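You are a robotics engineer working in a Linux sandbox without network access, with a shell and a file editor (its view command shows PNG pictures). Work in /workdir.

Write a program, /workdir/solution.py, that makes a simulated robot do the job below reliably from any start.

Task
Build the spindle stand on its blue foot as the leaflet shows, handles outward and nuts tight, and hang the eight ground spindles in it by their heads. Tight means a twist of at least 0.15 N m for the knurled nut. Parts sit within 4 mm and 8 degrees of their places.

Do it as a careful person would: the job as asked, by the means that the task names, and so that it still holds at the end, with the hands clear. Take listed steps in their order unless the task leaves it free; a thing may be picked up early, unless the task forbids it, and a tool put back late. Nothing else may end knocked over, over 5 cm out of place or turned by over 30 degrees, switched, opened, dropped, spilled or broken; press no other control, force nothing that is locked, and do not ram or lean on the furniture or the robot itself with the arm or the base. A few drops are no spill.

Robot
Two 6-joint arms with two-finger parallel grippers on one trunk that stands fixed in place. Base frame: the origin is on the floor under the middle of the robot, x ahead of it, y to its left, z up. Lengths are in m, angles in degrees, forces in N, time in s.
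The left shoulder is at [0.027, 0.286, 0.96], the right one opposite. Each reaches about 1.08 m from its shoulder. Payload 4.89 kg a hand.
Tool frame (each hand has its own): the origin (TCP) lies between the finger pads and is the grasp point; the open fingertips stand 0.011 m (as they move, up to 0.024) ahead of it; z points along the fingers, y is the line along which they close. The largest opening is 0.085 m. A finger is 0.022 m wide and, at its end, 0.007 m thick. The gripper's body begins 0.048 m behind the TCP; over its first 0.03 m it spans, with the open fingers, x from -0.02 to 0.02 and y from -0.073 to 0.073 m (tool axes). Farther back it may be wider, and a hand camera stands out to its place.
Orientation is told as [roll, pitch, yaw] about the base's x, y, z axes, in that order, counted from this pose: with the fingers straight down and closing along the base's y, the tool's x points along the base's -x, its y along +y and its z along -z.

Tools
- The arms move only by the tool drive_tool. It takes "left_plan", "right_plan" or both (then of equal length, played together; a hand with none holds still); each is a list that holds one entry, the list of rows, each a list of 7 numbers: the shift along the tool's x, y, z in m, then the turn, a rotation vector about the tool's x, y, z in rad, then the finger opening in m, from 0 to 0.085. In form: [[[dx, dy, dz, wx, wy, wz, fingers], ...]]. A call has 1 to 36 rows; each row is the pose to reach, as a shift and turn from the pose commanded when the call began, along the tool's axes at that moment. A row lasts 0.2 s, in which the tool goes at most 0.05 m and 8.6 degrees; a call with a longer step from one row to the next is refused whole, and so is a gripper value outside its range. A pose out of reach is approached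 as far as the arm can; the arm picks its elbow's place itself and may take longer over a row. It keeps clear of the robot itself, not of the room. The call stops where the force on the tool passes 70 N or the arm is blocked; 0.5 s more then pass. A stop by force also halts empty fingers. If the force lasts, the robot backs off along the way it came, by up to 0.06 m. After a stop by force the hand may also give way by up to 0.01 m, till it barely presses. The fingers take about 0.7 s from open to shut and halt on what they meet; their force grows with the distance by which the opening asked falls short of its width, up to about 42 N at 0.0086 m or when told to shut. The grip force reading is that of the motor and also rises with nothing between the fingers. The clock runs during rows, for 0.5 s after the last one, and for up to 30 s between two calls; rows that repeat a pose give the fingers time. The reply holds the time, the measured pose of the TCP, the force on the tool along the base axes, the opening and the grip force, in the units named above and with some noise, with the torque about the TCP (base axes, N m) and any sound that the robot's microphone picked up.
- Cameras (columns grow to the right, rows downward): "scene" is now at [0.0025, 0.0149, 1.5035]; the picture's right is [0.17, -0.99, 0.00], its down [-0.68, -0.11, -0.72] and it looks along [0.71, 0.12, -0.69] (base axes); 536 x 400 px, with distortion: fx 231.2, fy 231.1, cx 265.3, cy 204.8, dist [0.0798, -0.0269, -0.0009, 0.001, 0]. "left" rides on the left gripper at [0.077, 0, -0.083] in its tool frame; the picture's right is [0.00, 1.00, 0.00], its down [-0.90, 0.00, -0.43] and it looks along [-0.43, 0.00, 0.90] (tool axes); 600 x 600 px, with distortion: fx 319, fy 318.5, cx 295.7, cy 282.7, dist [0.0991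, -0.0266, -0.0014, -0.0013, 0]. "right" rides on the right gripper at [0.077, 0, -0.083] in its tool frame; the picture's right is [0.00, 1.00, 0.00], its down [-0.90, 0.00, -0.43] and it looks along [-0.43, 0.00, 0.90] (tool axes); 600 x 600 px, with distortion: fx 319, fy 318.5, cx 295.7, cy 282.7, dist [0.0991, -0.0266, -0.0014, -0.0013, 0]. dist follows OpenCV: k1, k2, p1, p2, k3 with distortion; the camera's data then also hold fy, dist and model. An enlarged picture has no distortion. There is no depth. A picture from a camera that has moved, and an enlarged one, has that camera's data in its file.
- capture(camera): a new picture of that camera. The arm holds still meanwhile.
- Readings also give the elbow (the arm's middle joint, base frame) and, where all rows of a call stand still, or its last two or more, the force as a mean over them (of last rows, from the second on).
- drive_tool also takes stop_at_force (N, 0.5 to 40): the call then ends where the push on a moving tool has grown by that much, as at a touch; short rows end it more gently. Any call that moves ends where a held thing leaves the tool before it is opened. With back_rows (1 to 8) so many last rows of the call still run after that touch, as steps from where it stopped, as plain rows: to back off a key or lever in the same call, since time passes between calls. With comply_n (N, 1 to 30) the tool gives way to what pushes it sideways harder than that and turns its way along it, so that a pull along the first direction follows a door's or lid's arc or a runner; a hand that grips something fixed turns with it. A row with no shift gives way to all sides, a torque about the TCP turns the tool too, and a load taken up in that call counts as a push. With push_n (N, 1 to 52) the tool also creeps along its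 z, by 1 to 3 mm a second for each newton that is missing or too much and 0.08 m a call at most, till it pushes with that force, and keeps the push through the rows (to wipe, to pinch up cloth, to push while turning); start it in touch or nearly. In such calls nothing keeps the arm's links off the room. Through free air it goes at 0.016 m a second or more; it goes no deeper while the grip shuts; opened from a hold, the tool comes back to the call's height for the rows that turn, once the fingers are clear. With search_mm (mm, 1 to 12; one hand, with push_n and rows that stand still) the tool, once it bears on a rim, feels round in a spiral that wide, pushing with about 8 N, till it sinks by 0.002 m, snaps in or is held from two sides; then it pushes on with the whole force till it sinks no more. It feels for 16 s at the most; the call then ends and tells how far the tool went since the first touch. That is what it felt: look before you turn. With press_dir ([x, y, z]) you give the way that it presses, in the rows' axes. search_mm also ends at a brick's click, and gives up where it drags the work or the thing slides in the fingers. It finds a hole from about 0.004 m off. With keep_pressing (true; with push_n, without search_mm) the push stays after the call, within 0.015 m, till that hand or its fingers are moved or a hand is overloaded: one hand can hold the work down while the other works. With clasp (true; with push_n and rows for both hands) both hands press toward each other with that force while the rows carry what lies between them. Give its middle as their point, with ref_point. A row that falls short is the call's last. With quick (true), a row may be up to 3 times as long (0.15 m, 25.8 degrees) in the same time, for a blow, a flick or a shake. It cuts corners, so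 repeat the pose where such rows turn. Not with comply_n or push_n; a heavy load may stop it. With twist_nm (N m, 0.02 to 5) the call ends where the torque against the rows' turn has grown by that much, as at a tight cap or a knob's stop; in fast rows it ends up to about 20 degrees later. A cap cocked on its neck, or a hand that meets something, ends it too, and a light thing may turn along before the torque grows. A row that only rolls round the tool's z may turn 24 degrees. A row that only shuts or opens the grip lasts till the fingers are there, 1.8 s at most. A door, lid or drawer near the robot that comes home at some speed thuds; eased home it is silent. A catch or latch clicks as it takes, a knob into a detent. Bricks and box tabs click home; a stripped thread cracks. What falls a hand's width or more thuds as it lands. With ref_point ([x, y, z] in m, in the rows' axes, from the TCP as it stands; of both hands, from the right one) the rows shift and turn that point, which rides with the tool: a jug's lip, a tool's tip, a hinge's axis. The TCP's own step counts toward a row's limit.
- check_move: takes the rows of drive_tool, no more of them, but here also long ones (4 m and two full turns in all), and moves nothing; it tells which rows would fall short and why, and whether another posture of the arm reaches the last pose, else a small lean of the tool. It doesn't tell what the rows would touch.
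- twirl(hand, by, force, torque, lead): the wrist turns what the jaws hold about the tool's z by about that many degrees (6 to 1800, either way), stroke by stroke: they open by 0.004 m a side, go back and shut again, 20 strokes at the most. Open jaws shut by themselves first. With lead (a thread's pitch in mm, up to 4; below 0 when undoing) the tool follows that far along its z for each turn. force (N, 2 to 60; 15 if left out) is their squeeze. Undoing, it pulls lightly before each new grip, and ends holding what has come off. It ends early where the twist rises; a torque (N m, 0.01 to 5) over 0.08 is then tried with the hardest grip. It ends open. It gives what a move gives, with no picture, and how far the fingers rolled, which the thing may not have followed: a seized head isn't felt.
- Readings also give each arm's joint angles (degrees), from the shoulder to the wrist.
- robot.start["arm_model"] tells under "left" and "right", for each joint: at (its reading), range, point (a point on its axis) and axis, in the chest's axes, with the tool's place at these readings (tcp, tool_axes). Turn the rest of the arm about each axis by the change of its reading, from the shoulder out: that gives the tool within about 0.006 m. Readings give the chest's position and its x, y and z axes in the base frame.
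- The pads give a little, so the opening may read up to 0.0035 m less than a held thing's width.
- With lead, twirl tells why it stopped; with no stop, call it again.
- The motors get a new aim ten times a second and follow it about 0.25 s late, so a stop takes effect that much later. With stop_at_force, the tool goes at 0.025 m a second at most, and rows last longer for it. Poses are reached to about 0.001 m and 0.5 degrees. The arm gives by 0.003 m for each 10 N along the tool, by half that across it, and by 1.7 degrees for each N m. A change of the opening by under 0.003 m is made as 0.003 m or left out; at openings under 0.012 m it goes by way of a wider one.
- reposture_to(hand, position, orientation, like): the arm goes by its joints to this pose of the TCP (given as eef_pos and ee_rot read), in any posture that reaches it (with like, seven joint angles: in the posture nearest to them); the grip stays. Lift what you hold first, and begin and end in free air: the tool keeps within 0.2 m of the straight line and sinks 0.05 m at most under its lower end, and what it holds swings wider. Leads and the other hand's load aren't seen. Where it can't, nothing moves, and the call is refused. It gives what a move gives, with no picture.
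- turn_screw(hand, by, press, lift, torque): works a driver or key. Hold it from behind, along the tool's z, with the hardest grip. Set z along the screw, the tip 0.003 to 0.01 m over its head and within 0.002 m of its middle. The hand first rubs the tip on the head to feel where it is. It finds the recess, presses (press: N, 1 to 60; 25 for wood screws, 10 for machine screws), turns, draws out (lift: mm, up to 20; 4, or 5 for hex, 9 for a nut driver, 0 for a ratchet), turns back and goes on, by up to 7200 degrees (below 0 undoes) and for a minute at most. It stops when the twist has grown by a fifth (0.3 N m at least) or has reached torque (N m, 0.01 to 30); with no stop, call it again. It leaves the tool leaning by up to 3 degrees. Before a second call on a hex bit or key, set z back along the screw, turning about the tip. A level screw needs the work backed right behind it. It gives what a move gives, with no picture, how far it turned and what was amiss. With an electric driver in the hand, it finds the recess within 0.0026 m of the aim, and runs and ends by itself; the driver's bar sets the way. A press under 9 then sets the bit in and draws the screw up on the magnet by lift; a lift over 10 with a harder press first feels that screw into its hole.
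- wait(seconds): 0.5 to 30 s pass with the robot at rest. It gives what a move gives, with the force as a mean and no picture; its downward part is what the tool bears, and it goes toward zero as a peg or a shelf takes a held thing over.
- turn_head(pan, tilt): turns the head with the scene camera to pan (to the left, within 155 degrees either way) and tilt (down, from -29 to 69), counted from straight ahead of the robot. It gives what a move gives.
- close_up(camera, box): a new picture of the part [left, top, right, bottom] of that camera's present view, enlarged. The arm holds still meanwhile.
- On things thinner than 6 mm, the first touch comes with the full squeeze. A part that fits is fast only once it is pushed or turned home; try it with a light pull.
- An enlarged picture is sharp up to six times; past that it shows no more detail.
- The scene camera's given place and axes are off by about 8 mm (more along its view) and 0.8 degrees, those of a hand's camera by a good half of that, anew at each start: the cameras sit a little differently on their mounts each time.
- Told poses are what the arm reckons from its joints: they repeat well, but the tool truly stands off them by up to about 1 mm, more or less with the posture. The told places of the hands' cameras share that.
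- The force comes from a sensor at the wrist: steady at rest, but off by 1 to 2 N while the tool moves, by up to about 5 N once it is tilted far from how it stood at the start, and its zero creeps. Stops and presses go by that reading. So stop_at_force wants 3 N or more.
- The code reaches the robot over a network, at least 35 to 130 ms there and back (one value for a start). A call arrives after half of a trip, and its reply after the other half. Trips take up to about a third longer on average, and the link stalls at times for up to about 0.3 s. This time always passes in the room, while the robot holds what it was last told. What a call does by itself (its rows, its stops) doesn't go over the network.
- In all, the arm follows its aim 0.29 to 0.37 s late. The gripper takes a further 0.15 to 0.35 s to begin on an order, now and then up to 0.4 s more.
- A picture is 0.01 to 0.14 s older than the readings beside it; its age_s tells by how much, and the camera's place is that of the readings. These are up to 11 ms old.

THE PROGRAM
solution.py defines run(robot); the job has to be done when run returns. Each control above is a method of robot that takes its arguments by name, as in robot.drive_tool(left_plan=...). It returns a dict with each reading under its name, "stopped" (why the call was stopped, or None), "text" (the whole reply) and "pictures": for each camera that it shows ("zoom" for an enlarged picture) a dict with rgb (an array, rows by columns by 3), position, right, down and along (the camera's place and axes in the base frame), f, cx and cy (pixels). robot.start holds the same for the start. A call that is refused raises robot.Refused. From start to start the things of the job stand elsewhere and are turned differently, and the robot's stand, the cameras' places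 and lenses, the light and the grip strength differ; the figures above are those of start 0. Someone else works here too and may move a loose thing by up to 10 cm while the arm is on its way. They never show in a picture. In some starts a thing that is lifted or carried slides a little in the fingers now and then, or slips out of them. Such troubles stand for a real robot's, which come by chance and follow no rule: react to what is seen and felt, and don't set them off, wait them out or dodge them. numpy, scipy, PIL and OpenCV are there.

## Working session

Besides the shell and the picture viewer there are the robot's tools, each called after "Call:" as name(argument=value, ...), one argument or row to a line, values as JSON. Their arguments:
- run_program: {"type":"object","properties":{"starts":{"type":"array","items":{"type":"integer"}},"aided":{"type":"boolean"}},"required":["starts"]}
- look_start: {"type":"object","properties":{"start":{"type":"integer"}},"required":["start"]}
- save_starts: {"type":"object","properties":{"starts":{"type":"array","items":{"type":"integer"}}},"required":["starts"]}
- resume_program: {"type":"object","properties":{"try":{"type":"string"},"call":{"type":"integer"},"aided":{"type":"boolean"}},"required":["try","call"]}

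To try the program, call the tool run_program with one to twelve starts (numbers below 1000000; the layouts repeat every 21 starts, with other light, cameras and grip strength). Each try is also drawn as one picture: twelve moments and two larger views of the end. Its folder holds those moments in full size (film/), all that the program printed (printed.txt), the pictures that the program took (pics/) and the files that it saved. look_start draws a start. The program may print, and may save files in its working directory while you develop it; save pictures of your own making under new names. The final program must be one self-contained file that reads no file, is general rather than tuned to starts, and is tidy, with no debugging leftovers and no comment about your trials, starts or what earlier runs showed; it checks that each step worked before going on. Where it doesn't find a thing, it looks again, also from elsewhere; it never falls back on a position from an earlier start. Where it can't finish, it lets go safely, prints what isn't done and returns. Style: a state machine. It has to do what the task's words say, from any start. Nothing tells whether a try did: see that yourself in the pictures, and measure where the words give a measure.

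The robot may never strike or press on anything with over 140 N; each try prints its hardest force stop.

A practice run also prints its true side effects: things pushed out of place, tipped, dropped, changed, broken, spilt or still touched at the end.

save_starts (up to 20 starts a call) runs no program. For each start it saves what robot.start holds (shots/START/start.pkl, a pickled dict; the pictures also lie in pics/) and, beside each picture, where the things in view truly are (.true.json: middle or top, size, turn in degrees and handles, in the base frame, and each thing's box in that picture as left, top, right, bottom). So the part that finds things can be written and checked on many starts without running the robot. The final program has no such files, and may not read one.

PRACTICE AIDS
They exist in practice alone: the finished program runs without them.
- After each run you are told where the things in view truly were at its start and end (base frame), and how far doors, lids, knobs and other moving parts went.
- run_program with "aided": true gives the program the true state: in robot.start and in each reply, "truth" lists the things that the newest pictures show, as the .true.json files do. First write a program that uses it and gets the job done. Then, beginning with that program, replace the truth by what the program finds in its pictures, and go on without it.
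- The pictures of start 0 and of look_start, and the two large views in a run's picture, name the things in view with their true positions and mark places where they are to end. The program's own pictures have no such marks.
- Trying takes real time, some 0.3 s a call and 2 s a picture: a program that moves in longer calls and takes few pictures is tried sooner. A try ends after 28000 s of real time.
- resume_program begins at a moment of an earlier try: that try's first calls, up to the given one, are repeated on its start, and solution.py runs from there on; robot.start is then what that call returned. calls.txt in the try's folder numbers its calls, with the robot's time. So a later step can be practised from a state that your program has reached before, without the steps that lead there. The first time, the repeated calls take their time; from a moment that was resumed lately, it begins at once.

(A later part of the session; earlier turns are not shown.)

View /workdir/pics/m.png

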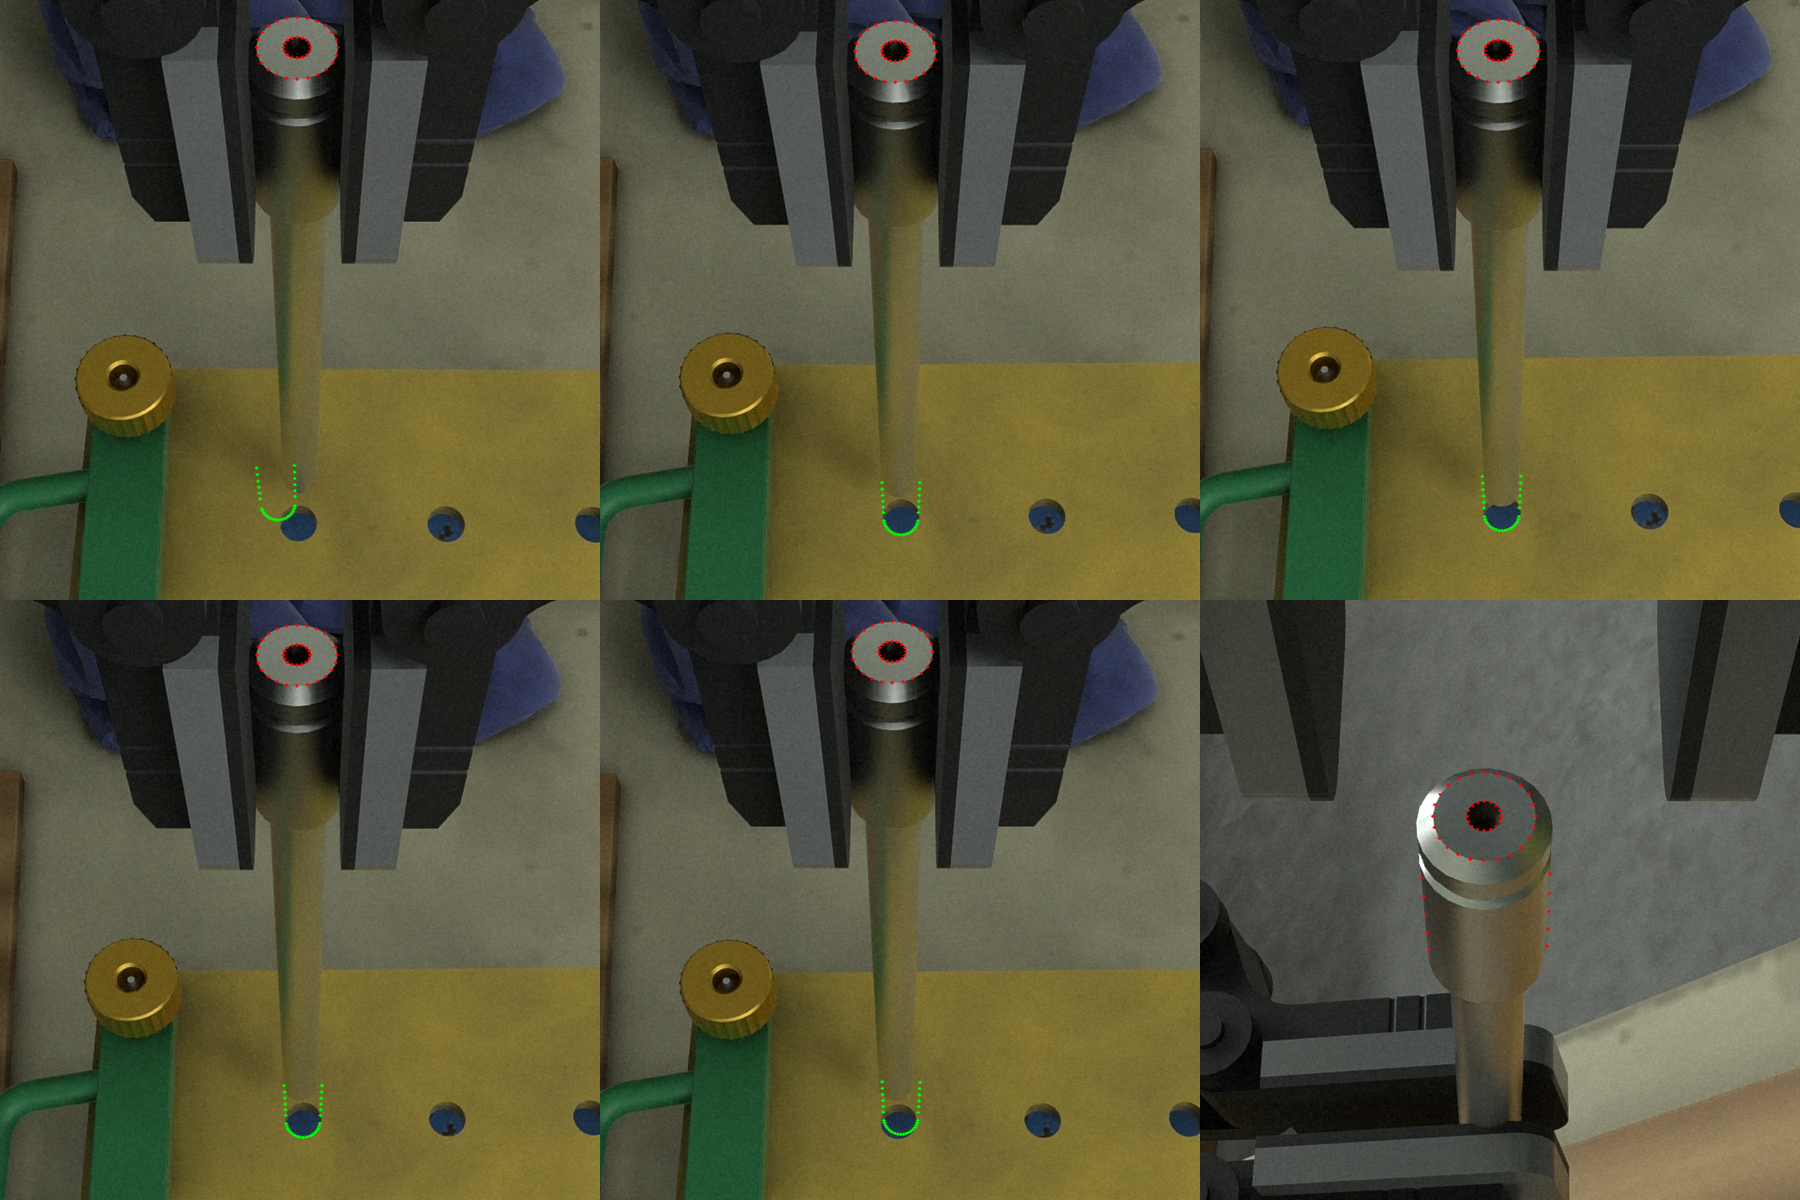

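```bash
cd /workdir && ls -la . src dev && wc -l src/*.py && cat src/10_base.py src/20_view.py
```

```text
.:
total 136
drwxr-xr-x  9 agent agent  4096 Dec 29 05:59 .
drwxr-xr-x 22 root  root   4096 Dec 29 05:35 ..
drwxr-xr-x  2 agent agent  4096 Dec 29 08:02 __pycache__
drwxr-xr-x  2 agent agent  4096 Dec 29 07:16 dev
drwxr-xr-x  2 agent agent  4096 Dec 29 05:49 pics
drwxr-xr-x 17 agent agent  4096 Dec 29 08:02 runs
drwxr-xr-x 22 agent agent  4096 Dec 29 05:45 shots
-rw-r--r--  1 agent agent 95898 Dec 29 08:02 solution.py
drwxr-xr-x  2 agent agent  4096 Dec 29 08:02 src
drwxr-xr-x  3 agent agent  4096 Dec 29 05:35 start0
-rw-r--r--  1 agent agent   605 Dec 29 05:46 tab.py

dev:
total 80
drwxr-xr-x 2 agent agent 4096 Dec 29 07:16 .
drwxr-xr-x 9 agent agent 4096 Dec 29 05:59 ..
-rwxr-xr-x 1 agent agent  104 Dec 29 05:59 build.sh
-rw-r--r-- 1 agent agent  176 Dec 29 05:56 cal0L.npy
-rw-r--r-- 1 agent agent 1636 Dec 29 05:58 col.py
-rw-r--r-- 1 agent agent 2563 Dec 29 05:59 e1.py
-rw-r--r-- 1 agent agent 2901 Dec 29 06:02 e2.py
-rw-r--r-- 1 agent agent  993 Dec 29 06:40 e3.py
-rw-r--r-- 1 agent agent  486 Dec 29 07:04 e4.py
-rw-r--r-- 1 agent agent  288 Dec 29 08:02 e5.py
-rw-r--r-- 1 agent agent 3140 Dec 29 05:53 lib0.py
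-rw-r--r-- 1 agent agent 1148 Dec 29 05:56 m1.py
-rw-r--r-- 1 agent agent 1472 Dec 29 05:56 m2.py
-rw-r--r-- 1 agent agent  635 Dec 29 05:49 mont.py
-rw-r--r-- 1 agent agent  932 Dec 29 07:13 nuts_tab.py
-rw-r--r-- 1 agent agent 2783 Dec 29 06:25 off.py
-rw-r--r-- 1 agent agent 1116 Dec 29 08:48 t.py
-rw-r--r-- 1 agent agent 3768 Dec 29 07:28 tail.py
-rw-r--r-- 1 agent agent 4423 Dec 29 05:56 vis0.py

src:
total 128
drwxr-xr-x 2 agent agent  4096 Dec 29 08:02 .
drwxr-xr-x 9 agent agent  4096 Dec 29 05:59 ..
-rw-r--r-- 1 agent agent  2885 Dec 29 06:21 10_base.py
-rw-r--r-- 1 agent agent 16715 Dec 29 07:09 20_view.py
-rw-r--r-- 1 agent agent 11843 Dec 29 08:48 30_arm.py
-rw-r--r-- 1 agent agent  5977 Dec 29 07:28 40_parts.py
-rw-r--r-- 1 agent agent  9960 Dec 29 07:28 50_bench.py
-rw-r--r-- 1 agent agent  1674 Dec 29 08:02 55_hands.py
-rw-r--r-- 1 agent agent  4953 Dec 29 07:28 60_foot.py
-rw-r--r-- 1 agent agent  5500 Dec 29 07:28 62_legs.py
-rw-r--r-- 1 agent agent  5318 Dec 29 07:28 64_plate.py
-rw-r--r-- 1 agent agent  4729 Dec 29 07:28 66_handles.py
-rw-r--r-- 1 agent agent 16764 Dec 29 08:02 68_nuts.py
-rw-r--r-- 1 agent agent  5726 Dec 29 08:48 70_spindles.py
  109 src/10_base.py
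  347 src/20_view.py
  258 src/30_arm.py
  130 src/40_parts.py
  206 src/50_bench.py
   44 src/55_hands.py
   97 src/60_foot.py
  114 src/62_legs.py
  103 src/64_plate.py
  101 src/66_handles.py
  334 src/68_nuts.py
  129 src/70_spindles.py
 1972 total
"""Builds the spindle stand on its blue foot and hangs the eight spindles in it.

A state machine (class Job) takes the leaflet's steps in order: foot, legs, plate,
handles, nuts, spindles.  Parts are found by colour and shape, and then measured by
fitting their edges in the pictures of the hand cameras, which calibrate themselves
on the foot first.  Lengths are in m, angles in degrees, unless said otherwise.
"""
from itertools import product

import cv2
import numpy as np
from scipy.ndimage import gaussian_filter1d
from scipy.spatial.transform import Rotation

# ---------------------------------------------------------------- geometry

X, Y, Z = np.eye(3)
FINGERS_DOWN = np.diag([-1.0, 1.0, -1.0])


def unit(v):
    v = np.asarray(v, float)
    return v / (np.linalg.norm(v, axis=-1, keepdims=True) + 1e-12)


def norm(v):
    return float(np.linalg.norm(v))


def rotation(vector):
    """The matrix of a rotation vector (rad)."""
    return cv2.Rodrigues(np.asarray(vector, float))[0]


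def rotation_vector(matrix):
    return Rotation.from_matrix(matrix).as_rotvec()


def about(axis, angle):
    return rotation(unit(axis) * np.radians(angle))


def swing(a, b):
    """The rotation vector that takes direction a to direction b by the shortest way."""
    cross = np.cross(unit(a), unit(b))
    return unit(cross) * np.arctan2(norm(cross), unit(a) @ unit(b))


def angle_between(a, b):
    return np.degrees(norm(swing(a, b)))


def heading(v):
    return np.degrees(np.arctan2(v[1], v[0]))


def wrap(angle, period=360.0):
    return (angle + period / 2) % period - period / 2


def level(v):
    return np.array([v[0], v[1], 0.0])


def at_height(p, z):
    return np.array([p[0], p[1], z])


def tool_axes(head=0.0, lean=0.0, roll=0.0):
    """Fingers down, leant forward by `lean`, turned to `head`, rolled about themselves."""
    return about(Z, head) @ about(Y, -lean) @ FINGERS_DOWN @ about(Z, roll)


class Pose:
    """A place and axes."""

    def __init__(self, p, R=None):
        self.p = np.array(p, float)
        self.R = np.eye(3) if R is None else np.array(R, float)

    def __call__(self, points):
        return np.asarray(points, float) @ self.R.T + self.p

    def __matmul__(self, other):
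        return Pose(self(other.p), self.R @ other.R)

    def inverse(self):
        return Pose(-self.R.T @ self.p, self.R.T)

    def shifted(self, shift):
        return Pose(self.p + shift, self.R)

    def turned(self, vector, centre=None):
        centre = self.p if centre is None else centre
        turn = rotation(vector)
        return Pose(centre + turn @ (self.p - centre), turn @ self.R)

    @property
    def yaw(self):
        return heading(self.R[:, 0])

    @property
    def tilt(self):
        return angle_between(self.R[:, 2], Z)


class Setback(Exception):
    """A step did not work; the state machine looks again and retries."""


# ---------------------------------------------------------------- pictures


class View:
    """A picture with its camera's geometry; `mount` corrects its told pose and `gains` its colours."""

    def __init__(self, picture, mount=np.zeros(6), gains=1.0, tool=None, width=None):
        self.image = (picture["rgb"] * gains).astype(np.float32)
        axes = np.column_stack([picture[name] for name in ("right", "down", "along")])
        self.told = Pose(picture["position"], Rotation.from_matrix(axes).as_matrix())
        self.f, self.fy = picture["f"], picture.get("fy", picture["f"])
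        self.cx, self.cy = picture["cx"], picture["cy"]
        self.dist = np.array(picture.get("dist", np.zeros(5)), float)
        self.tool, self.width = tool, width
        self.correct(mount)
        self.clear = np.ones(self.image.shape[:2], np.uint8)
        for piece in gripper_pieces(width) if tool else []:
            self.hide(tool(piece))

    def correct(self, mount, shift=0.0):
        self.pose = (self.told @ Pose(mount[:3], rotation(mount[3:]))).shifted(shift)

    def project(self, points):
        d = (np.asarray(points) - self.pose.p) @ self.pose.R
        depth = np.maximum(d[..., 2], 1e-3)
        x, y = d[..., 0] / depth, d[..., 1] / depth
        k1, k2, p1, p2, k3 = self.dist
        r = np.minimum(x * x + y * y, 2.0)
        gain = 1 + r * (k1 + r * (k2 + r * k3))
        return np.stack([self.cx + self.f * (x * gain + 2 * p1 * x * y + p2 * (r + 2 * x * x)),
                         self.cy + self.fy * (y * gain + p1 * (r + 2 * y * y) + 2 * p2 * x * y)], -1)

    def ray(self, pixel):
        matrix = np.array([[self.f, 0, self.cx], [0, self.fy, self.cy], [0, 0, 1]])
        flat = cv2.undistortPointsIter(np.array(pixel, float).reshape(-1, 1, 2), matrix, self.dist,
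                                       None, None, (3, 30, 1e-9)).reshape(-1, 2)
        return (np.c_[flat, np.ones(len(flat))] @ self.pose.R.T).reshape(np.shape(pixel)[:-1] + (3,))

    def at_height(self, pixel, z):
        ray = self.ray(pixel)
        return self.pose.p + ray * (z - self.pose.p[2]) / ray[..., 2:]

    def pixels_per_metre(self, point):
        return self.f / max((point - self.pose.p) @ self.pose.R[:, 2], 0.03)

    def hide(self, points):
        """Leave out the part of the picture that the convex body with these corners covers."""
        pixels = np.clip(self.project(points), -2e4, 2e4).astype(np.int32)
        cv2.fillConvexPoly(self.clear, cv2.convexHull(pixels), 0)

    def shows(self, pixels):
        return sample(self.clear, pixels, cv2.INTER_NEAREST) > 0

    def smooth(self, sigma):
        return cv2.GaussianBlur(self.image, (0, 0), max(float(sigma), 0.6))


def gripper_pieces(width):
    """Corner points of convex pieces that enclose the gripper, in the tool's frame."""
    lead, half = fingertip_lead(width), width / 2

    def slab(outline, depth):
        return np.array([[x, y, z] for y, z in outline for x in (-depth, depth)])

    pieces = [slab([(y, z) for y in (-0.043, 0.043) for z in (-0.06, -0.085)], 0.033)]
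    for side in (np.array([1, 1, 1]), np.array([1, -1, 1])):
        pad = [(half - 0.0003, lead + 0.001), (half + 0.009, lead + 0.001),
               (half - 0.0003, lead - 0.039), (half + 0.012, lead - 0.039)]
        back = [(half + 0.004, lead - 0.025), (half + 0.016, lead - 0.025), (half + 0.004, lead - 0.05),
                (half + 0.033, lead - 0.046), (half + 0.031, lead - 0.058)]
        link = [(half + 0.001, lead - 0.039), (half + 0.014, lead - 0.037), (0.005, -0.07), (0.02, -0.08)]
        knuckle = [(half + 0.03, lead - 0.044), (half + 0.01, lead - 0.05), (0.069, -0.07), (0.03, -0.085)]
        pieces += [slab(outline, depth) * side for outline, depth in
                   ((pad, 0.012), (back, 0.012), (link, 0.021), (knuckle, 0.012))]
    return pieces


def sample(image, pixels, how=cv2.INTER_LINEAR):
    """The image's values at an array of pixels; 0 outside."""
    flat = np.reshape(pixels, (-1, 2)).astype(np.float32)
    padded = np.vstack([flat, np.zeros((-len(flat) % 1024, 2), np.float32)]).reshape(-1, 1024, 2)
    values = cv2.remap(image, padded, None, how, borderMode=cv2.BORDER_CONSTANT)
    return values.reshape((-1,) + image.shape[2:])[:len(flat)].reshape(np.shape(pixels)[:-1] + image.shape[2:])


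# ---------------------------------------------------------------- fitting edges


class Edges:
    """Points on a part's edges, each with the edge's direction and a direction across it.

    `sign` is 1 where the picture grows brighter in the across direction, 0 where any change counts.
    """

    def __init__(self, points, along, across, sign=0):
        self.points = np.reshape(points, (-1, 3))
        self.along = np.broadcast_to(along, self.points.shape)
        self.across = np.broadcast_to(across, self.points.shape)
        self.sign = np.broadcast_to(sign, len(self.points))

    def __getitem__(self, keep):
        return Edges(self.points[keep], self.along[keep], self.across[keep], self.sign[keep])

    def placed(self, pose):
        return Edges(pose(self.points), self.along @ pose.R.T, self.across @ pose.R.T, self.sign)


def joined(parts):
    return Edges(*(np.concatenate([getattr(part, name) for part in parts])
                   for name in ("points", "along", "across", "sign")))


def segment(a, b, across, count, sign=0):
    a, b = np.array(a, float), np.array(b, float)
    share = (np.arange(count)[:, None] + 1.0) / (count + 1)
    return Edges(a + (b - a) * share, unit(b - a), unit(across), sign)


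def rectangle(centre, half_x, half_y, count, sign=0):
    sides = [(X * half_x, Y * half_y), (-X * half_x, Y * half_y), (Y * half_y, X * half_x), (-Y * half_y, X * half_x)]
    return joined([segment(centre + out - run, centre + out + run, out, count, sign) for out, run in sides])


def circle(centre, radius, count, sign=0):
    angles = np.arange(count) * 2 * np.pi / count
    out = np.c_[np.cos(angles), np.sin(angles), np.zeros(count)]
    return Edges(centre + radius * out, np.cross(Z, out), out, sign)


def rod_outline(eye, radius, low, high, count, centre=(0, 0, 0)):
    """The two sides of a cylinder along z, as seen from `eye`."""
    towards = level(eye - centre)
    forward = min(radius / max(norm(towards), 1e-6), 0.9)
    sides = [forward * unit(towards) + side * np.sqrt(1 - forward ** 2) * np.cross(Z, unit(towards))
             for side in (-1, 1)]
    return joined([segment(centre + radius * out + low * Z, centre + radius * out + high * Z, out, count)
                   for out in sides])


def bar_outline(eye, half, low, high, count):
    """The two outer edges of a square bar along z, as seen from `eye`."""
    corners = half * np.array([[1, 1, 0], [1, -1, 0], [-1, 1, 0], [-1, -1, 0]])
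    aside = np.cross(Z, unit(level(eye)))
    bearing = unit(corners - level(eye)) @ aside
    return joined([segment(corners[k] + low * Z, corners[k] + high * Z, out, count)
                   for k, out in ((bearing.argmax(), aside), (bearing.argmin(), -aside))])


def contrast(before, after, sign, brightness):
    """The change of colour across edges, as a share of the brightness there."""
    change = (after - before) / (brightness + 12.0)
    return np.where(sign == 0, np.sqrt((change ** 2).mean(-1)), change.mean(-1) * sign)


class Trace:
    """The edges that a picture shows within `reach` of the places where a model expects them."""

    def __init__(self, view, edges, reach, choices):
        self.view = view
        self.pixels = view.project(edges.points)
        along = unit(view.project(edges.points + 1e-4 * edges.along) - self.pixels)
        self.normal = along[:, ::-1] * [-1, 1]
        outward = view.project(edges.points + 1e-4 * edges.across) - self.pixels
        self.normal *= np.where((outward * self.normal).sum(1) < 0, -1, 1)[:, None]
        self.scale = view.pixels_per_metre(edges.points.mean(0))
        span = max(reach * self.scale, 1.5)
        step = max(0.5, span / 14)
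        offsets = step * np.arange(-np.ceil(span / step) - 5, np.ceil(span / step) + 6)
        across = self.pixels[:, None] + self.normal[:, None] * offsets[:, None]
        image = view.smooth(0.6 * step)
        profile = np.mean([sample(image, across + k * max(1, step) * along[:, None]) for k in range(-2, 3)], 0)
        profile = gaussian_filter1d(profile, 1.0, axis=1)
        strength = contrast(profile[:, 2:-6], profile[:, 6:-2], edges.sign[:, None], profile.mean((1, 2), keepdims=True))
        left, middle, right = strength[:, :-2], strength[:, 1:-1], strength[:, 2:]
        peak = (middle >= left) & (middle > right) & (middle > 0.03) & view.shows(across[:, 5:-5])
        peak &= middle > 0.25 * (middle * peak).max(1, keepdims=True)
        fine = offsets[5:-5] + step * 0.5 * (left - right) / np.minimum(left - 2 * middle + right, -1e-9)
        best = np.argsort(-middle * peak, axis=1)[:, :choices]
        self.found = np.where(np.take_along_axis(peak, best, 1), np.take_along_axis(fine, best, 1), np.inf)
        self.visible = view.shows(across[:, [3, len(offsets) // 2, -4]]).sum(1) >= 2

    def misses(self, points):
        """For each model point, the distance (m) to the nearest edge found for it; inf for none."""
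        moved = ((self.view.project(points) - self.pixels) * self.normal).sum(1)
        gaps = moved[:, None] - self.found
        return gaps[np.arange(len(gaps)), np.abs(gaps).argmin(1)] / self.scale


def robust_solve(misses, x, spread):
    """Least squares that shrugs off outliers; `spread` is how far each unknown may be from 0."""
    x, free = x.copy(), np.nonzero(spread)[0]
    for _ in range(5):
        r = misses(x)
        use = np.isfinite(r)
        if use.sum() < 6:
            break
        r = r[use]
        nudges = np.eye(len(x))[free] * spread * 1e-4
        J = np.clip(np.column_stack([(misses(x + nudge)[use] - r) / 1e-4 for nudge in nudges]), -1, 1)
        sigma = max(1.5 * np.median(np.abs(r)), 5e-5)
        weight = 1 / (1 + (r / (2 * sigma)) ** 2) ** 2 / (3 * sigma) ** 2
        curvature = J.T @ (J * weight[:, None]) + np.eye(len(free))
        x[free] -= spread[free] * np.linalg.solve(curvature, J.T @ (weight * r) + x[free] / spread[free])
    return x


def leeway(x=0.0, y=0.0, z=0.0, roll=0.0, pitch=0.0, yaw=0.0):
    """How far a pose may be off, along and about its own axes."""
    return np.r_[x, y, z, np.radians([roll, pitch, yaw])]


def displaced(pose, x):
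    return pose @ Pose(x[:3], rotation(x[3:6]))


def seen_from(view, shape, pose):
    return shape(pose.inverse()(view.pose.p))


def agreement(views, shape, pose, within=0.0005):
    """The share of a shape's visible edge points that the pictures bear out."""
    hits = total = count = 0
    for view in views:
        edges = seen_from(view, shape, pose).placed(pose)
        trace = Trace(view, edges, 2 * within, 3)
        near = np.abs(trace.misses(edges.points)) < max(within, 0.7 / trace.scale)
        hits, total, count = hits + (near & trace.visible).sum(), total + trace.visible.sum(), count + len(near)
    return hits / max(total, 0.3 * count)


def refine(views, shape, pose, spread, reaches=(0.002, 0.0012, 0.0008)):
    """Fit a shape's edges to the pictures, starting from a pose that is off by about `spread`."""
    x = np.zeros(6)
    for stage, reach in enumerate(reaches):
        now = displaced(pose, x)
        models = [seen_from(view, shape, now) for view in views]
        traces = [Trace(view, model.placed(now), reach, 3 if stage else 1) for view, model in zip(views, models)]
        x = robust_solve(lambda x: np.concatenate([trace.misses(displaced(pose, x)(model.points))
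                                                   for trace, model in zip(traces, models)]), x, spread)
    return displaced(pose, x)


def scan(views, shape, pose, reach, turn=0.0, depth=0.0, step=0.0015, axes=(X, Y, Z)):
    """The best place for a shape on a grid: shifted along two of its axes, turned about the third
    and moved by up to `depth` along the first view's line of sight."""
    def grid(limit, pitch):
        return np.arange(-round(limit / pitch), round(limit / pitch) + 1) * pitch

    first, second, third = (pose.R @ axis for axis in axes)
    run = grid(reach, step)
    shifts = (run[:, None, None] * first + run[None, :, None] * second).reshape(-1, 3)
    models = [seen_from(view, shape, pose) for view in views]
    images = [view.smooth(0.45 * step * view.pixels_per_metre(pose.p)) for view in views]
    arm = max(np.linalg.norm(np.cross(models[0].points, axes[2]), axis=1).max(), step)
    best = (-1.0, pose)
    for angle, nearer in product(grid(np.radians(turn), step / arm), grid(depth, 3 * step)):
        trial, score = pose.turned(third * angle).shifted(nearer * unit(views[0].pose.p - pose.p)), 0.0
        for view, model, image in zip(views, models, images):
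            edges = model.placed(trial)
            places = edges.points + shifts[:, None]
            before, after = (view.project(places + k * 0.7 * step * edges.across) for k in (-1, 1))
            a, b = sample(image, before), sample(image, after)
            strength = np.clip(contrast(a, b, edges.sign, (a + b).mean(-1, keepdims=True) / 2), 0, 0.35)
            score = score + np.where(view.shows(before) & view.shows(after), strength, 0.04).mean(1)
        if score.max() > best[0]:
            best = (score.max(), trial.shifted(shifts[score.argmax()]))
    return best[1]


# ---------------------------------------------------------------- colours and maps


def tints(rgb):
    """Red and blue against green (logarithms), and the brightness."""
    rgb = rgb.astype(np.float32) + 4
    return np.log(rgb[..., 0] / rgb[..., 1]), np.log(rgb[..., 2] / rgb[..., 1]), rgb.mean(-1)


def is_blue(rgb):
    red, blue, _ = tints(rgb)
    return (red < -0.25) & (blue > 0.15)


def is_green(rgb):
    red, blue, _ = tints(rgb)
    return (red < -0.3) & (blue < -0.1)


def is_yellow(rgb):
    red, blue, _ = tints(rgb)
    return (blue < -0.5) & (blue + 1.2 * red < -0.36) & (red > -0.12)


def is_brass(rgb):
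    red, blue, _ = tints(rgb)
    return (blue < -0.75) & (blue + 0.8 * red < -0.55)


def is_wood(rgb):
    red, blue, _ = tints(rgb)
    return (red > 0.11) & (red - blue > 0.45) & ~is_yellow(rgb)


class Plan:
    """A square piece of a level plane, seen from above; rows run along x and columns along y."""

    def __init__(self, centre, half, cell):
        self.cell = cell
        run = np.arange(-round(half / cell), round(half / cell) + 1) * cell
        self.points = centre + run[:, None, None] * X + run[None, :, None] * Y

    def colours(self, view):
        """The colour of each cell in a picture, and whether the picture shows that cell."""
        pixels = view.project(self.points)
        middle = self.points[len(self.points) // 2, len(self.points) // 2]
        image = view.smooth(0.3 * self.cell * view.pixels_per_metre(middle))
        ahead = (self.points - view.pose.p) @ view.pose.R[:, 2] > 0.03
        return sample(image, pixels), view.shows(pixels) & ahead

    def votes(self, views, test):
        """From 1 where the pictures show the colour to -1 where they do not; 0 where none shows."""
        total = shown = 0.0
        for view in views:
            colours, seen = self.colours(view)
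            total, shown = total + seen * (2.0 * test(colours) - 1), shown + seen
        return (total / np.maximum(shown, 1)).astype(np.float32)

    def stencil(self, boxes, yaw, margin=0.0):
        """A mask of boxes (x, y, half length, half width), turned by yaw, on this plan's grid."""
        radius = max(np.hypot(abs(x) + a + margin, abs(y) + b + margin) for x, y, a, b in boxes)
        local = Plan(np.zeros(3), radius, self.cell).points @ about(Z, yaw)
        return np.any([(np.abs(local[..., 0] - x) <= a + margin) & (np.abs(local[..., 1] - y) <= b + margin)
                       for x, y, a, b in boxes], axis=0).astype(np.float32)

    def match(self, votes, boxes, yaws, rim):
        """The pose at which the boxes hold the colour and a rim round them does not, and its score."""
        best = (-np.inf, None)
        for yaw in yaws:
            outer, inner = self.stencil(boxes, yaw, rim), self.stencil(boxes, yaw)
            inner = np.pad(inner, (len(outer) - len(inner)) // 2)
            kernel = 0.6 * inner / inner.sum() - 0.4 * (outer - inner) / (outer - inner).sum()
            score = cv2.filter2D(votes, -1, kernel, borderType=cv2.BORDER_CONSTANT)
            cell = np.unravel_index(score.argmax(), score.shape)
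            if score[cell] > best[0]:
                best = (float(score[cell]), Pose(self.points[cell], about(Z, yaw)))
        return best[1], best[0]
```

```bash
cd /workdir && cat src/30_arm.py src/40_parts.py
```

```text
# ---------------------------------------------------------------- arms

ROW_SHIFT, ROW_TURN, ROW_ROLL, MOST_ROWS, RESTING_ROWS = 0.045, 8.0, 20.0, 36, 2
FULL_OPEN = 0.085
USUAL_BENCH = 0.74
MOVING_JOINTS = [0, 1, 3, 4, 5, 6]
CAMERA = np.array([0.077, 0.0, -0.083])


def fingertip_lead(width):
    """How far the fingertips stand ahead of the TCP at this opening."""
    return float(np.interp(width, [0, 0.02, 0.04, 0.06, 0.085], [0.024, 0.0237, 0.0218, 0.0182, 0.011]))


def hand_balls(width):
    """Centres (tool frame) and radii of points and balls that outline the hand and its camera."""
    half, lead = width / 2, fingertip_lead(width)
    pad = [(half + out, lead - back) for out, back in ((0, 0), (0.007, 0), (0, 0.008), (0.013, 0.006), (0.013, 0.014),
                                                       (0, 0.02), (0.013, 0.025), (0.013, 0.038))]
    lever = [(half + 0.031, lead - 0.046), ((half + 0.098) / 2, (lead - 0.124) / 2), (0.068, -0.078)]
    link = [(half + 0.008, lead - 0.04), (0.024, -0.048), (0.04, -0.07)]
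    points = [(x, side * y, z) for side in (-1, 1)
              for outline, run in ((pad, np.linspace(-0.011, 0.011, 5)), (lever, (-0.012, 0, 0.012)), (link, (-0.02, 0.02)))
              for y, z in outline for x in run]
    points += [(x, y, z) for x, z in ((0.064, -0.088), (0.085, -0.08), (0.097, -0.108), (-0.057, -0.08), (-0.057, -0.125))
               for y in (-0.028, -0.01, 0.01, 0.028)]
    body = [(0, 0, z) for z in np.arange(-0.115, -0.27, -0.025)]
    return np.array(points + body), np.array([0.0] * len(points) + [0.042] * len(body))


def told_pose(readings, side):
    turn = Rotation.from_euler("xyz", readings[f"{side}_ee_rot"], degrees=True).as_matrix()
    return Pose(readings[f"{side}_eef_pos"], turn @ FINGERS_DOWN)


class Link:
    """The calls to the robot; keeps the newest of every reading."""

    def __init__(self, robot):
        self.robot = robot
        self.readings = dict(robot.start)

    def call(self, name, **arguments):
        try:
            reply = getattr(self.robot, name)(**arguments)
        except self.robot.Refused as refusal:
            raise Setback(f"{name} was refused: {refusal}")
        self.readings.update(reply)
        return reply


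class Arm:
    """One arm: its kinematics, its moves and its camera."""

    def __init__(self, link, side):
        self.link, self.side = link, side
        model = link.robot.start["arm_model"][side]
        chest = np.array(link.robot.start["chest position"])
        self.q0 = np.radians(model["at"])[MOVING_JOINTS]
        self.limits = np.radians(model["range"])[MOVING_JOINTS]
        self.points = np.array(model["point"])[MOVING_JOINTS] + chest
        self.axes = unit(np.array(model["axis"])[MOVING_JOINTS])
        self.tool0 = Pose(np.array(model["tcp"]) + chest,
                          Rotation.from_matrix(np.array(model["tool_axes"]).T).as_matrix())
        self.base = level(self.points[0])
        self.opening = FULL_OPEN
        self.mount = np.zeros(6)
        self.gains = np.ones(3)
        self.top = USUAL_BENCH

    def reading(self, name):
        return np.array(self.link.readings[f"{self.side}_{name}"], float)

    @property
    def pose(self):
        return told_pose(self.link.readings, self.side)

    @property
    def joints(self):
        return np.radians(self.reading("joint angles"))[MOVING_JOINTS]

    @property
    def width(self):
        return float(self.reading("width"))

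    @property
    def force(self):
        return self.reading("force")

    def forward(self, q):
        """The tool's pose, and a point and the axis of each joint, at joint angles q."""
        frame, points, axes = Pose(np.zeros(3)), [], []
        for point, axis, change in zip(self.points, self.axes, q - self.q0):
            points.append(frame(point))
            axes.append(frame.R @ axis)
            turn = rotation(axis * change)
            frame = frame @ Pose(point - turn @ point, turn)
        return frame @ self.tool0, np.array(points), np.array(axes)

    def solve(self, goal, q):
        """Joint angles for a pose, followed on from q; None if it is out of reach."""
        q = q.copy()
        for _ in range(60):
            tool, points, axes = self.forward(q)
            error = np.r_[goal.p - tool.p, 0.3 * cv2.Rodrigues(goal.R @ tool.R.T)[0].ravel()]
            if norm(error) < 2e-4:
                return q
            J = np.vstack([np.cross(axes, tool.p - points).T, 0.3 * axes.T])
            step = np.linalg.solve(J.T @ J + 1e-5 * np.eye(6), J.T @ error)
            q += step * min(1.0, 0.35 / np.abs(step).max())
            q[2] = max(q[2], self.limits[2, 0])
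        return None

    def posture(self, goal):
        """Joint angles that reach a pose with some room to every limit, or None."""
        start = self.tool0.turned(swing(self.tool0.R[:, 2], goal.R[:, 2]))
        q = self.solve(Pose(goal.p, start.R), self.q0)
        q = None if q is None else self.solve(goal, q)
        if q is None:
            return None
        q[5] = wrap(q[5], 2 * np.pi)
        room = np.radians([5, 5, 14, 5, 5, 6])
        inside = (q > self.limits[:, 0] + room) & (q < self.limits[:, 1] - room)
        return q if inside.all() and abs(np.sin(q[4])) > 0.25 else None

    def reaches(self, *goals):
        return all(self.posture(goal) is not None for goal in goals)

    def bearing(self, point):
        return heading(point - self.base)

    def drive(self, poses, origin=None, openings=None, **options):
        """Play poses as rows, counted from `origin` (by default from where the tool is)."""
        origin = origin or self.pose
        openings = openings or [self.opening] * len(poses)
        back = origin.inverse()
        rows = [[float(v) for v in (*back(pose.p), *rotation_vector(back.R @ pose.R), opening)]
                for pose, opening in zip(poses, openings)]
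        self.opening = openings[-1]
        return self.link.call("drive_tool", **{f"{self.side}_plan": [rows]}, **options)

    def line(self, start, goal, step=ROW_SHIFT):
        """Poses along a straight way; the hand rolls the way round that its last joint allows."""
        lean = swing(start.R[:, 2], goal.R[:, 2])
        rest = (rotation(lean) @ start.R).T @ goal.R
        roll = heading(rest[:, 0])
        if abs(roll) > 1 or norm(goal.p - start.p) > 0.1:
            q = self.solve(start, self.joints)
            q = None if q is None else self.solve(Pose(goal.p, rotation(lean) @ start.R), q)
            if q is not None:
                sense = np.sign(self.axes[5] @ self.tool0.R[:, 2])
                last = np.degrees(q[5])
                roll = sense * (wrap(last + sense * roll) - last)
        distance, leaning = norm(goal.p - start.p), np.degrees(norm(lean))
        only_rolls = distance < 1e-6 and leaning < 1e-4
        turns = np.hypot(leaning, roll) / (ROW_ROLL if only_rolls else ROW_TURN)
        count = int(max(1, np.ceil(distance / step), np.ceil(turns)))
        return [Pose(start.p + (goal.p - start.p) * t, rotation(lean * t) @ start.R @ about(Z, roll * t))
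                for t in np.arange(1, count + 1) / count]

    def move(self, *goals, opening=None, step=ROW_SHIFT):
        """Go through free air by way of the goals; a stop is a setback."""
        if opening is not None:
            self.opening = opening
        poses = []
        for goal in goals:
            poses += self.line(poses[-1] if poses else self.pose, goal, step)
        stopped = self.play(poses + poses[-1:] * RESTING_ROWS)
        if stopped:
            raise Setback(f"the {self.side} arm was stopped: {stopped}")
        if norm(self.pose.p - goals[-1].p) > 0.012:
            raise Setback(f"the {self.side} arm fell short of its goal")

    def travel(self, goal, height, opening=None, step=ROW_SHIFT):
        """Go up to `height`, across, and down to the goal."""
        here, way = self.pose, [goal]
        near = norm(level(goal.p - here.p)) < 0.03 and norm(rotation_vector(goal.R @ here.R.T)) < 0.2
        if not near:
            if goal.p[2] < height:
                way[:0] = [Pose(at_height(goal.p, height), goal.R)] * 2
            if here.p[2] < height:
                way[:0] = [Pose(at_height(here.p, height), here.R)] * 2
        self.move(*way, opening=opening, step=step)

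    def shift(self, shift, step=0.02, **options):
        """Shift the commanded pose; returns whether the call was stopped."""
        origin = self.pose
        count = int(np.clip(np.ceil(norm(shift) / step), 1, MOST_ROWS - 1))
        poses = [origin.shifted(np.asarray(shift) * k / count) for k in range(1, count + 1)]
        return bool(self.drive(poses + poses[-1:], origin, **options)["stopped"])

    def settle(self, goal, point=(0, 0, 0), within=0.0006, along=Z, tries=4):
        """Bring a point that rides with the tool to where the goal puts it, closely across `along`."""
        for _ in range(tries):
            pose = self.pose
            error = goal(point) - pose(point)
            across = error - (error @ along) * along
            if np.degrees(norm(rotation_vector(goal.R @ pose.R.T))) > 0.6 or norm(error) > 0.002:
                self.move(goal, step=0.02)
            elif norm(across) > within:
                self.shift(0.7 * across)
            else:
                break

    def play(self, poses, **options):
        """Play any number of poses as rows; returns why they were stopped, or None."""
        origin = self.pose
        while poses:
            turned = [norm(rotation_vector(origin.R.T @ pose.R)) > 2.9 for pose in poses[:MOST_ROWS]]
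            count = turned.index(True) if any(turned) else len(turned)
            stopped = self.drive(poses[:count], origin, **options)["stopped"]
            if stopped:
                return stopped
            origin, poses = poses[count - 1], poses[count:]
        return None

    def feel(self, push, radius):
        """Press down and feel round for a hole."""
        down = [float(v) for v in self.pose.R.T @ -Z]
        self.drive([self.pose] * 2, push_n=push, search_mm=1000 * radius, press_dir=down)

    def grip(self, opening):
        """Open or shut the fingers in place; returns the width that they come to."""
        pose = self.pose
        self.drive([pose], pose, [opening])
        return self.width

    def view(self, picture):
        return View(picture, self.mount, self.gains, self.pose, self.width)

    def look(self):
        return self.view(self.link.call("capture", camera=self.side)["pictures"][self.side])

    def camera(self):
        """The geometry of the camera's present view, without taking a picture."""
        first = self.link.robot.start
        moved = self.pose @ told_pose(first, self.side).inverse()
        picture = dict(first["pictures"][self.side])
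        picture.update({name: moved.R @ picture[name] for name in ("right", "down", "along")},
                       position=moved(picture["position"]))
        return self.view(picture)

    def look_at(self, points, margin=12):
        """An enlarged picture that shows these points."""
        camera = self.camera()
        pixels = camera.project(np.reshape(points, (-1, 3)))
        low, high = pixels.min(0) - margin, pixels.max(0) + margin
        size = np.array(camera.image.shape[1::-1])
        side = float(np.clip((high - low).max(), 100, size.min()))
        corner = np.clip((low + high - side) / 2, 0, size - side)
        box = [int(v) for v in (*corner, *(corner + side))]
        return self.view(self.link.call("close_up", camera=self.side, box=box)["pictures"]["zoom"])


def viewpoint(target, distance, axes, slant=12):
    """The tool's pose from which its camera sees a target, `slant` off the fingers' direction."""
    return Pose(target - axes @ (distance * about(Y, -slant) @ Z + CAMERA), axes)

# ---------------------------------------------------------------- the parts

# The stand's frame lies level with the tops of the foot's sockets, x along the foot.
FOOT_HEIGHT, BOARD_HEIGHT, SOCKET_DEPTH = 0.034, 0.010, 0.030
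CORNERS = np.array([[x, y, 0] for y in (0.05, -0.05) for x in (-0.095, 0.095)])
HOLES = np.array([[x, y, 0] for y in (0.022, -0.022) for x in (-0.054, -0.018, 0.018, 0.054)])
LEG_SIDE, LEG_BAR, LEG_LENGTH = 0.012, 0.130, 0.160
PLATE_TOP = LEG_BAR - SOCKET_DEPTH + 0.006
HANDLE_TOP = PLATE_TOP + 0.010
STUD_TIP = LEG_LENGTH - SOCKET_DEPTH
SHANK, SPINDLE_LENGTH = 0.112, 0.140

# The rack's frame lies on its board, in the middle of the row of legs, x toward the spindles.
RACK_BOARD = [(0.053, 0.0, 0.153, 0.134)]
BLOCK_HEIGHT = 0.022
RACK_RELIEF = [(0.0, 0.0, 0.015, 0.12, BLOCK_HEIGHT), (0.12, 0.0, 0.07, 0.128, 0.028),
               *((-0.068, y, 0.003, 0.003, 0.012) for y in (0.09, 0.03, -0.03, -0.09))]
LEG_SLOTS = [Pose([0, y, 0]) for y in (0.09, 0.03, -0.03, -0.09)]
SPINDLE_SLOTS = [Pose([0.05, y, 0.022], about(Y, 90)) for y in np.arange(-3.5, 4) * 0.032]

FOOT_BOXES = [(0.0, 0.0, 0.125, 0.08)]
PLATE_BOXES = [(0.0, 0.0, 0.108, 0.064)]
HANDLE_BOXES = [(0.0, 0.0, 0.009, 0.062), (0.0335, 0.0, 0.004, 0.03),
                (0.02, 0.03, 0.012, 0.004), (0.02, -0.03, 0.012, 0.004)]


def socket_shape(eye, centre=np.zeros(3), count=8):
    return joined([rectangle(centre, 0.0062, 0.0062, count, 1), rectangle(centre, 0.012, 0.012, count)])


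def foot_shape(eye):
    return joined([socket_shape(eye, corner, 5) for corner in CORNERS])


def foot_outline(eye):
    return joined([foot_shape(eye), rectangle(-0.02 * Z, 0.125, 0.08, 12)])


def leg_shape(eye):
    """A leg's upper part; its frame lies at its lower end, z toward the stud."""
    return joined([bar_outline(eye, 0.0058, 0.035, LEG_BAR, 16), rectangle(LEG_BAR * Z, 0.0058, 0.0058, 3),
                   rod_outline(eye, 0.003, LEG_BAR + 0.004, LEG_LENGTH - 0.004, 5)])


def spindle_shape(eye):
    """A spindle's frame lies at its tip, z toward the head."""
    return joined([rod_outline(eye, 0.004, 0.003, SHANK - 0.003, 16),
                   rod_outline(eye, 0.006, SHANK + 0.002, SPINDLE_LENGTH - 0.002, 6),
                   end_outline(eye, 0.003, 0.0, -1), end_outline(eye, 0.0055, SPINDLE_LENGTH, 1)])


def end_outline(eye, radius, z, side):
    """The arc that bounds a cylinder's upper (side 1) or lower (side -1) end, as seen from `eye`."""
    facing = (eye[2] - z) * side > 0
    middle = heading(eye) + (180 if facing else 0)
    angles = np.radians(middle + np.linspace(-50, 50, 5))
    out = np.c_[np.cos(angles), np.sin(angles), np.zeros(5)]
    sight = unit(z * Z - eye)
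    return Edges(z * Z + radius * out, np.cross(Z, out), unit(side * Z - side * sight[2] * sight))


def rack_shape(eye):
    parts = [(leg_shape, slot) for slot in LEG_SLOTS] + [(spindle_shape, slot) for slot in SPINDLE_SLOTS]
    return joined([shape(slot.inverse()(eye)).placed(slot) for shape, slot in parts])


def block_shape(eye):
    """The rack's block, once the legs are out of it."""
    return joined([rectangle(BLOCK_HEIGHT * Z, 0.0145, 0.1195, 8),
                   *(rectangle(slot(BLOCK_HEIGHT * Z), 0.0065, 0.0065, 4, 1) for slot in LEG_SLOTS)])


def plate_marks(holes):
    """Some of the plate's holes and its long edges; its frame lies in the middle of its upper face."""
    return joined([*(circle(HOLES[k], 0.0045, 12) for k in holes),
                   *(segment([-0.08, y, 0], [0.08, y, 0], y * Y, 12) for y in (-0.0637, 0.0637))])


def plate_shape(eye):
    return joined([*(circle(hole, 0.0045, 12) for hole in HOLES), *(circle(corner, 0.00375, 10) for corner in CORNERS),
                   rectangle(np.zeros(3), 0.108, 0.064, 10)])


def handle_shape(eye):
    """A handle's frame lies in the middle of its bar's upper face, x toward the loop."""
    loop = Pose([0.0335, 0, -0.005], about(X, 90))
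    return joined([circle(0.05 * Y, 0.0038, 16), circle(-0.05 * Y, 0.0038, 16),
                   segment([-0.009, -0.062, 0], [-0.009, 0.062, 0], -X, 14),
                   segment([0.009, -0.062, 0], [0.009, 0.062, 0], X, 14),
                   *(segment([-0.009, y, 0], [0.009, y, 0], y * Y, 4) for y in (-0.062, 0.062)),
                   rod_outline(loop.inverse()(eye), 0.004, -0.02, 0.02, 6).placed(loop)])


def box_corners(half_x, half_y, low, high):
    return np.array(list(product((-half_x, half_x), (-half_y, half_y), (low, high))))


def find_flat(views, test, boxes, centre, half, cell, yaws, rim):
    """The best place for a flat thing of one colour, and a score up to 1."""
    plan = Plan(centre, half, cell)
    return plan.match(plan.votes(views, test), boxes, yaws, rim)


def follow(views, shape, pose, reach, turn, spread):
    """Look for a shape near a pose; returns its fitted pose and how well the pictures bear it out."""
    if reach > 0.003:
        pose = scan(views, shape, pose, reach, turn)
    pose = refine(views, shape, pose, spread)
    return pose, agreement(views, shape, pose)


def calibrate(views, poses, shape):
    """A camera's mount, from views of one thing that was fitted in each alone; and the misfit left."""
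    traces, models = [], []
    for view, pose in zip(views, poses):
        models.append(seen_from(view, shape, pose))
        traces.append(Trace(view, models[-1].placed(pose), 0.0008, 1))
    start = Pose(poses[0].p, about(Z, poses[0].yaw))

    def misses(x):
        for view in views:
            view.correct(x[:6])
        return np.concatenate([trace.misses(displaced(start, x[6:])(model.points))
                               for trace, model in zip(traces, models)])

    spread = np.r_[leeway(0.006, 0.006, 0.008, 0.7, 0.7, 0.7), leeway(0.02, 0.02, 0.02, 0.1, 0.1, 3)]
    x = robust_solve(misses, robust_solve(misses, np.zeros(12), spread), spread)
    left = np.abs(misses(x))
    return x[:6], displaced(start, x[6:]), float(np.percentile(left[np.isfinite(left)], 80))
```

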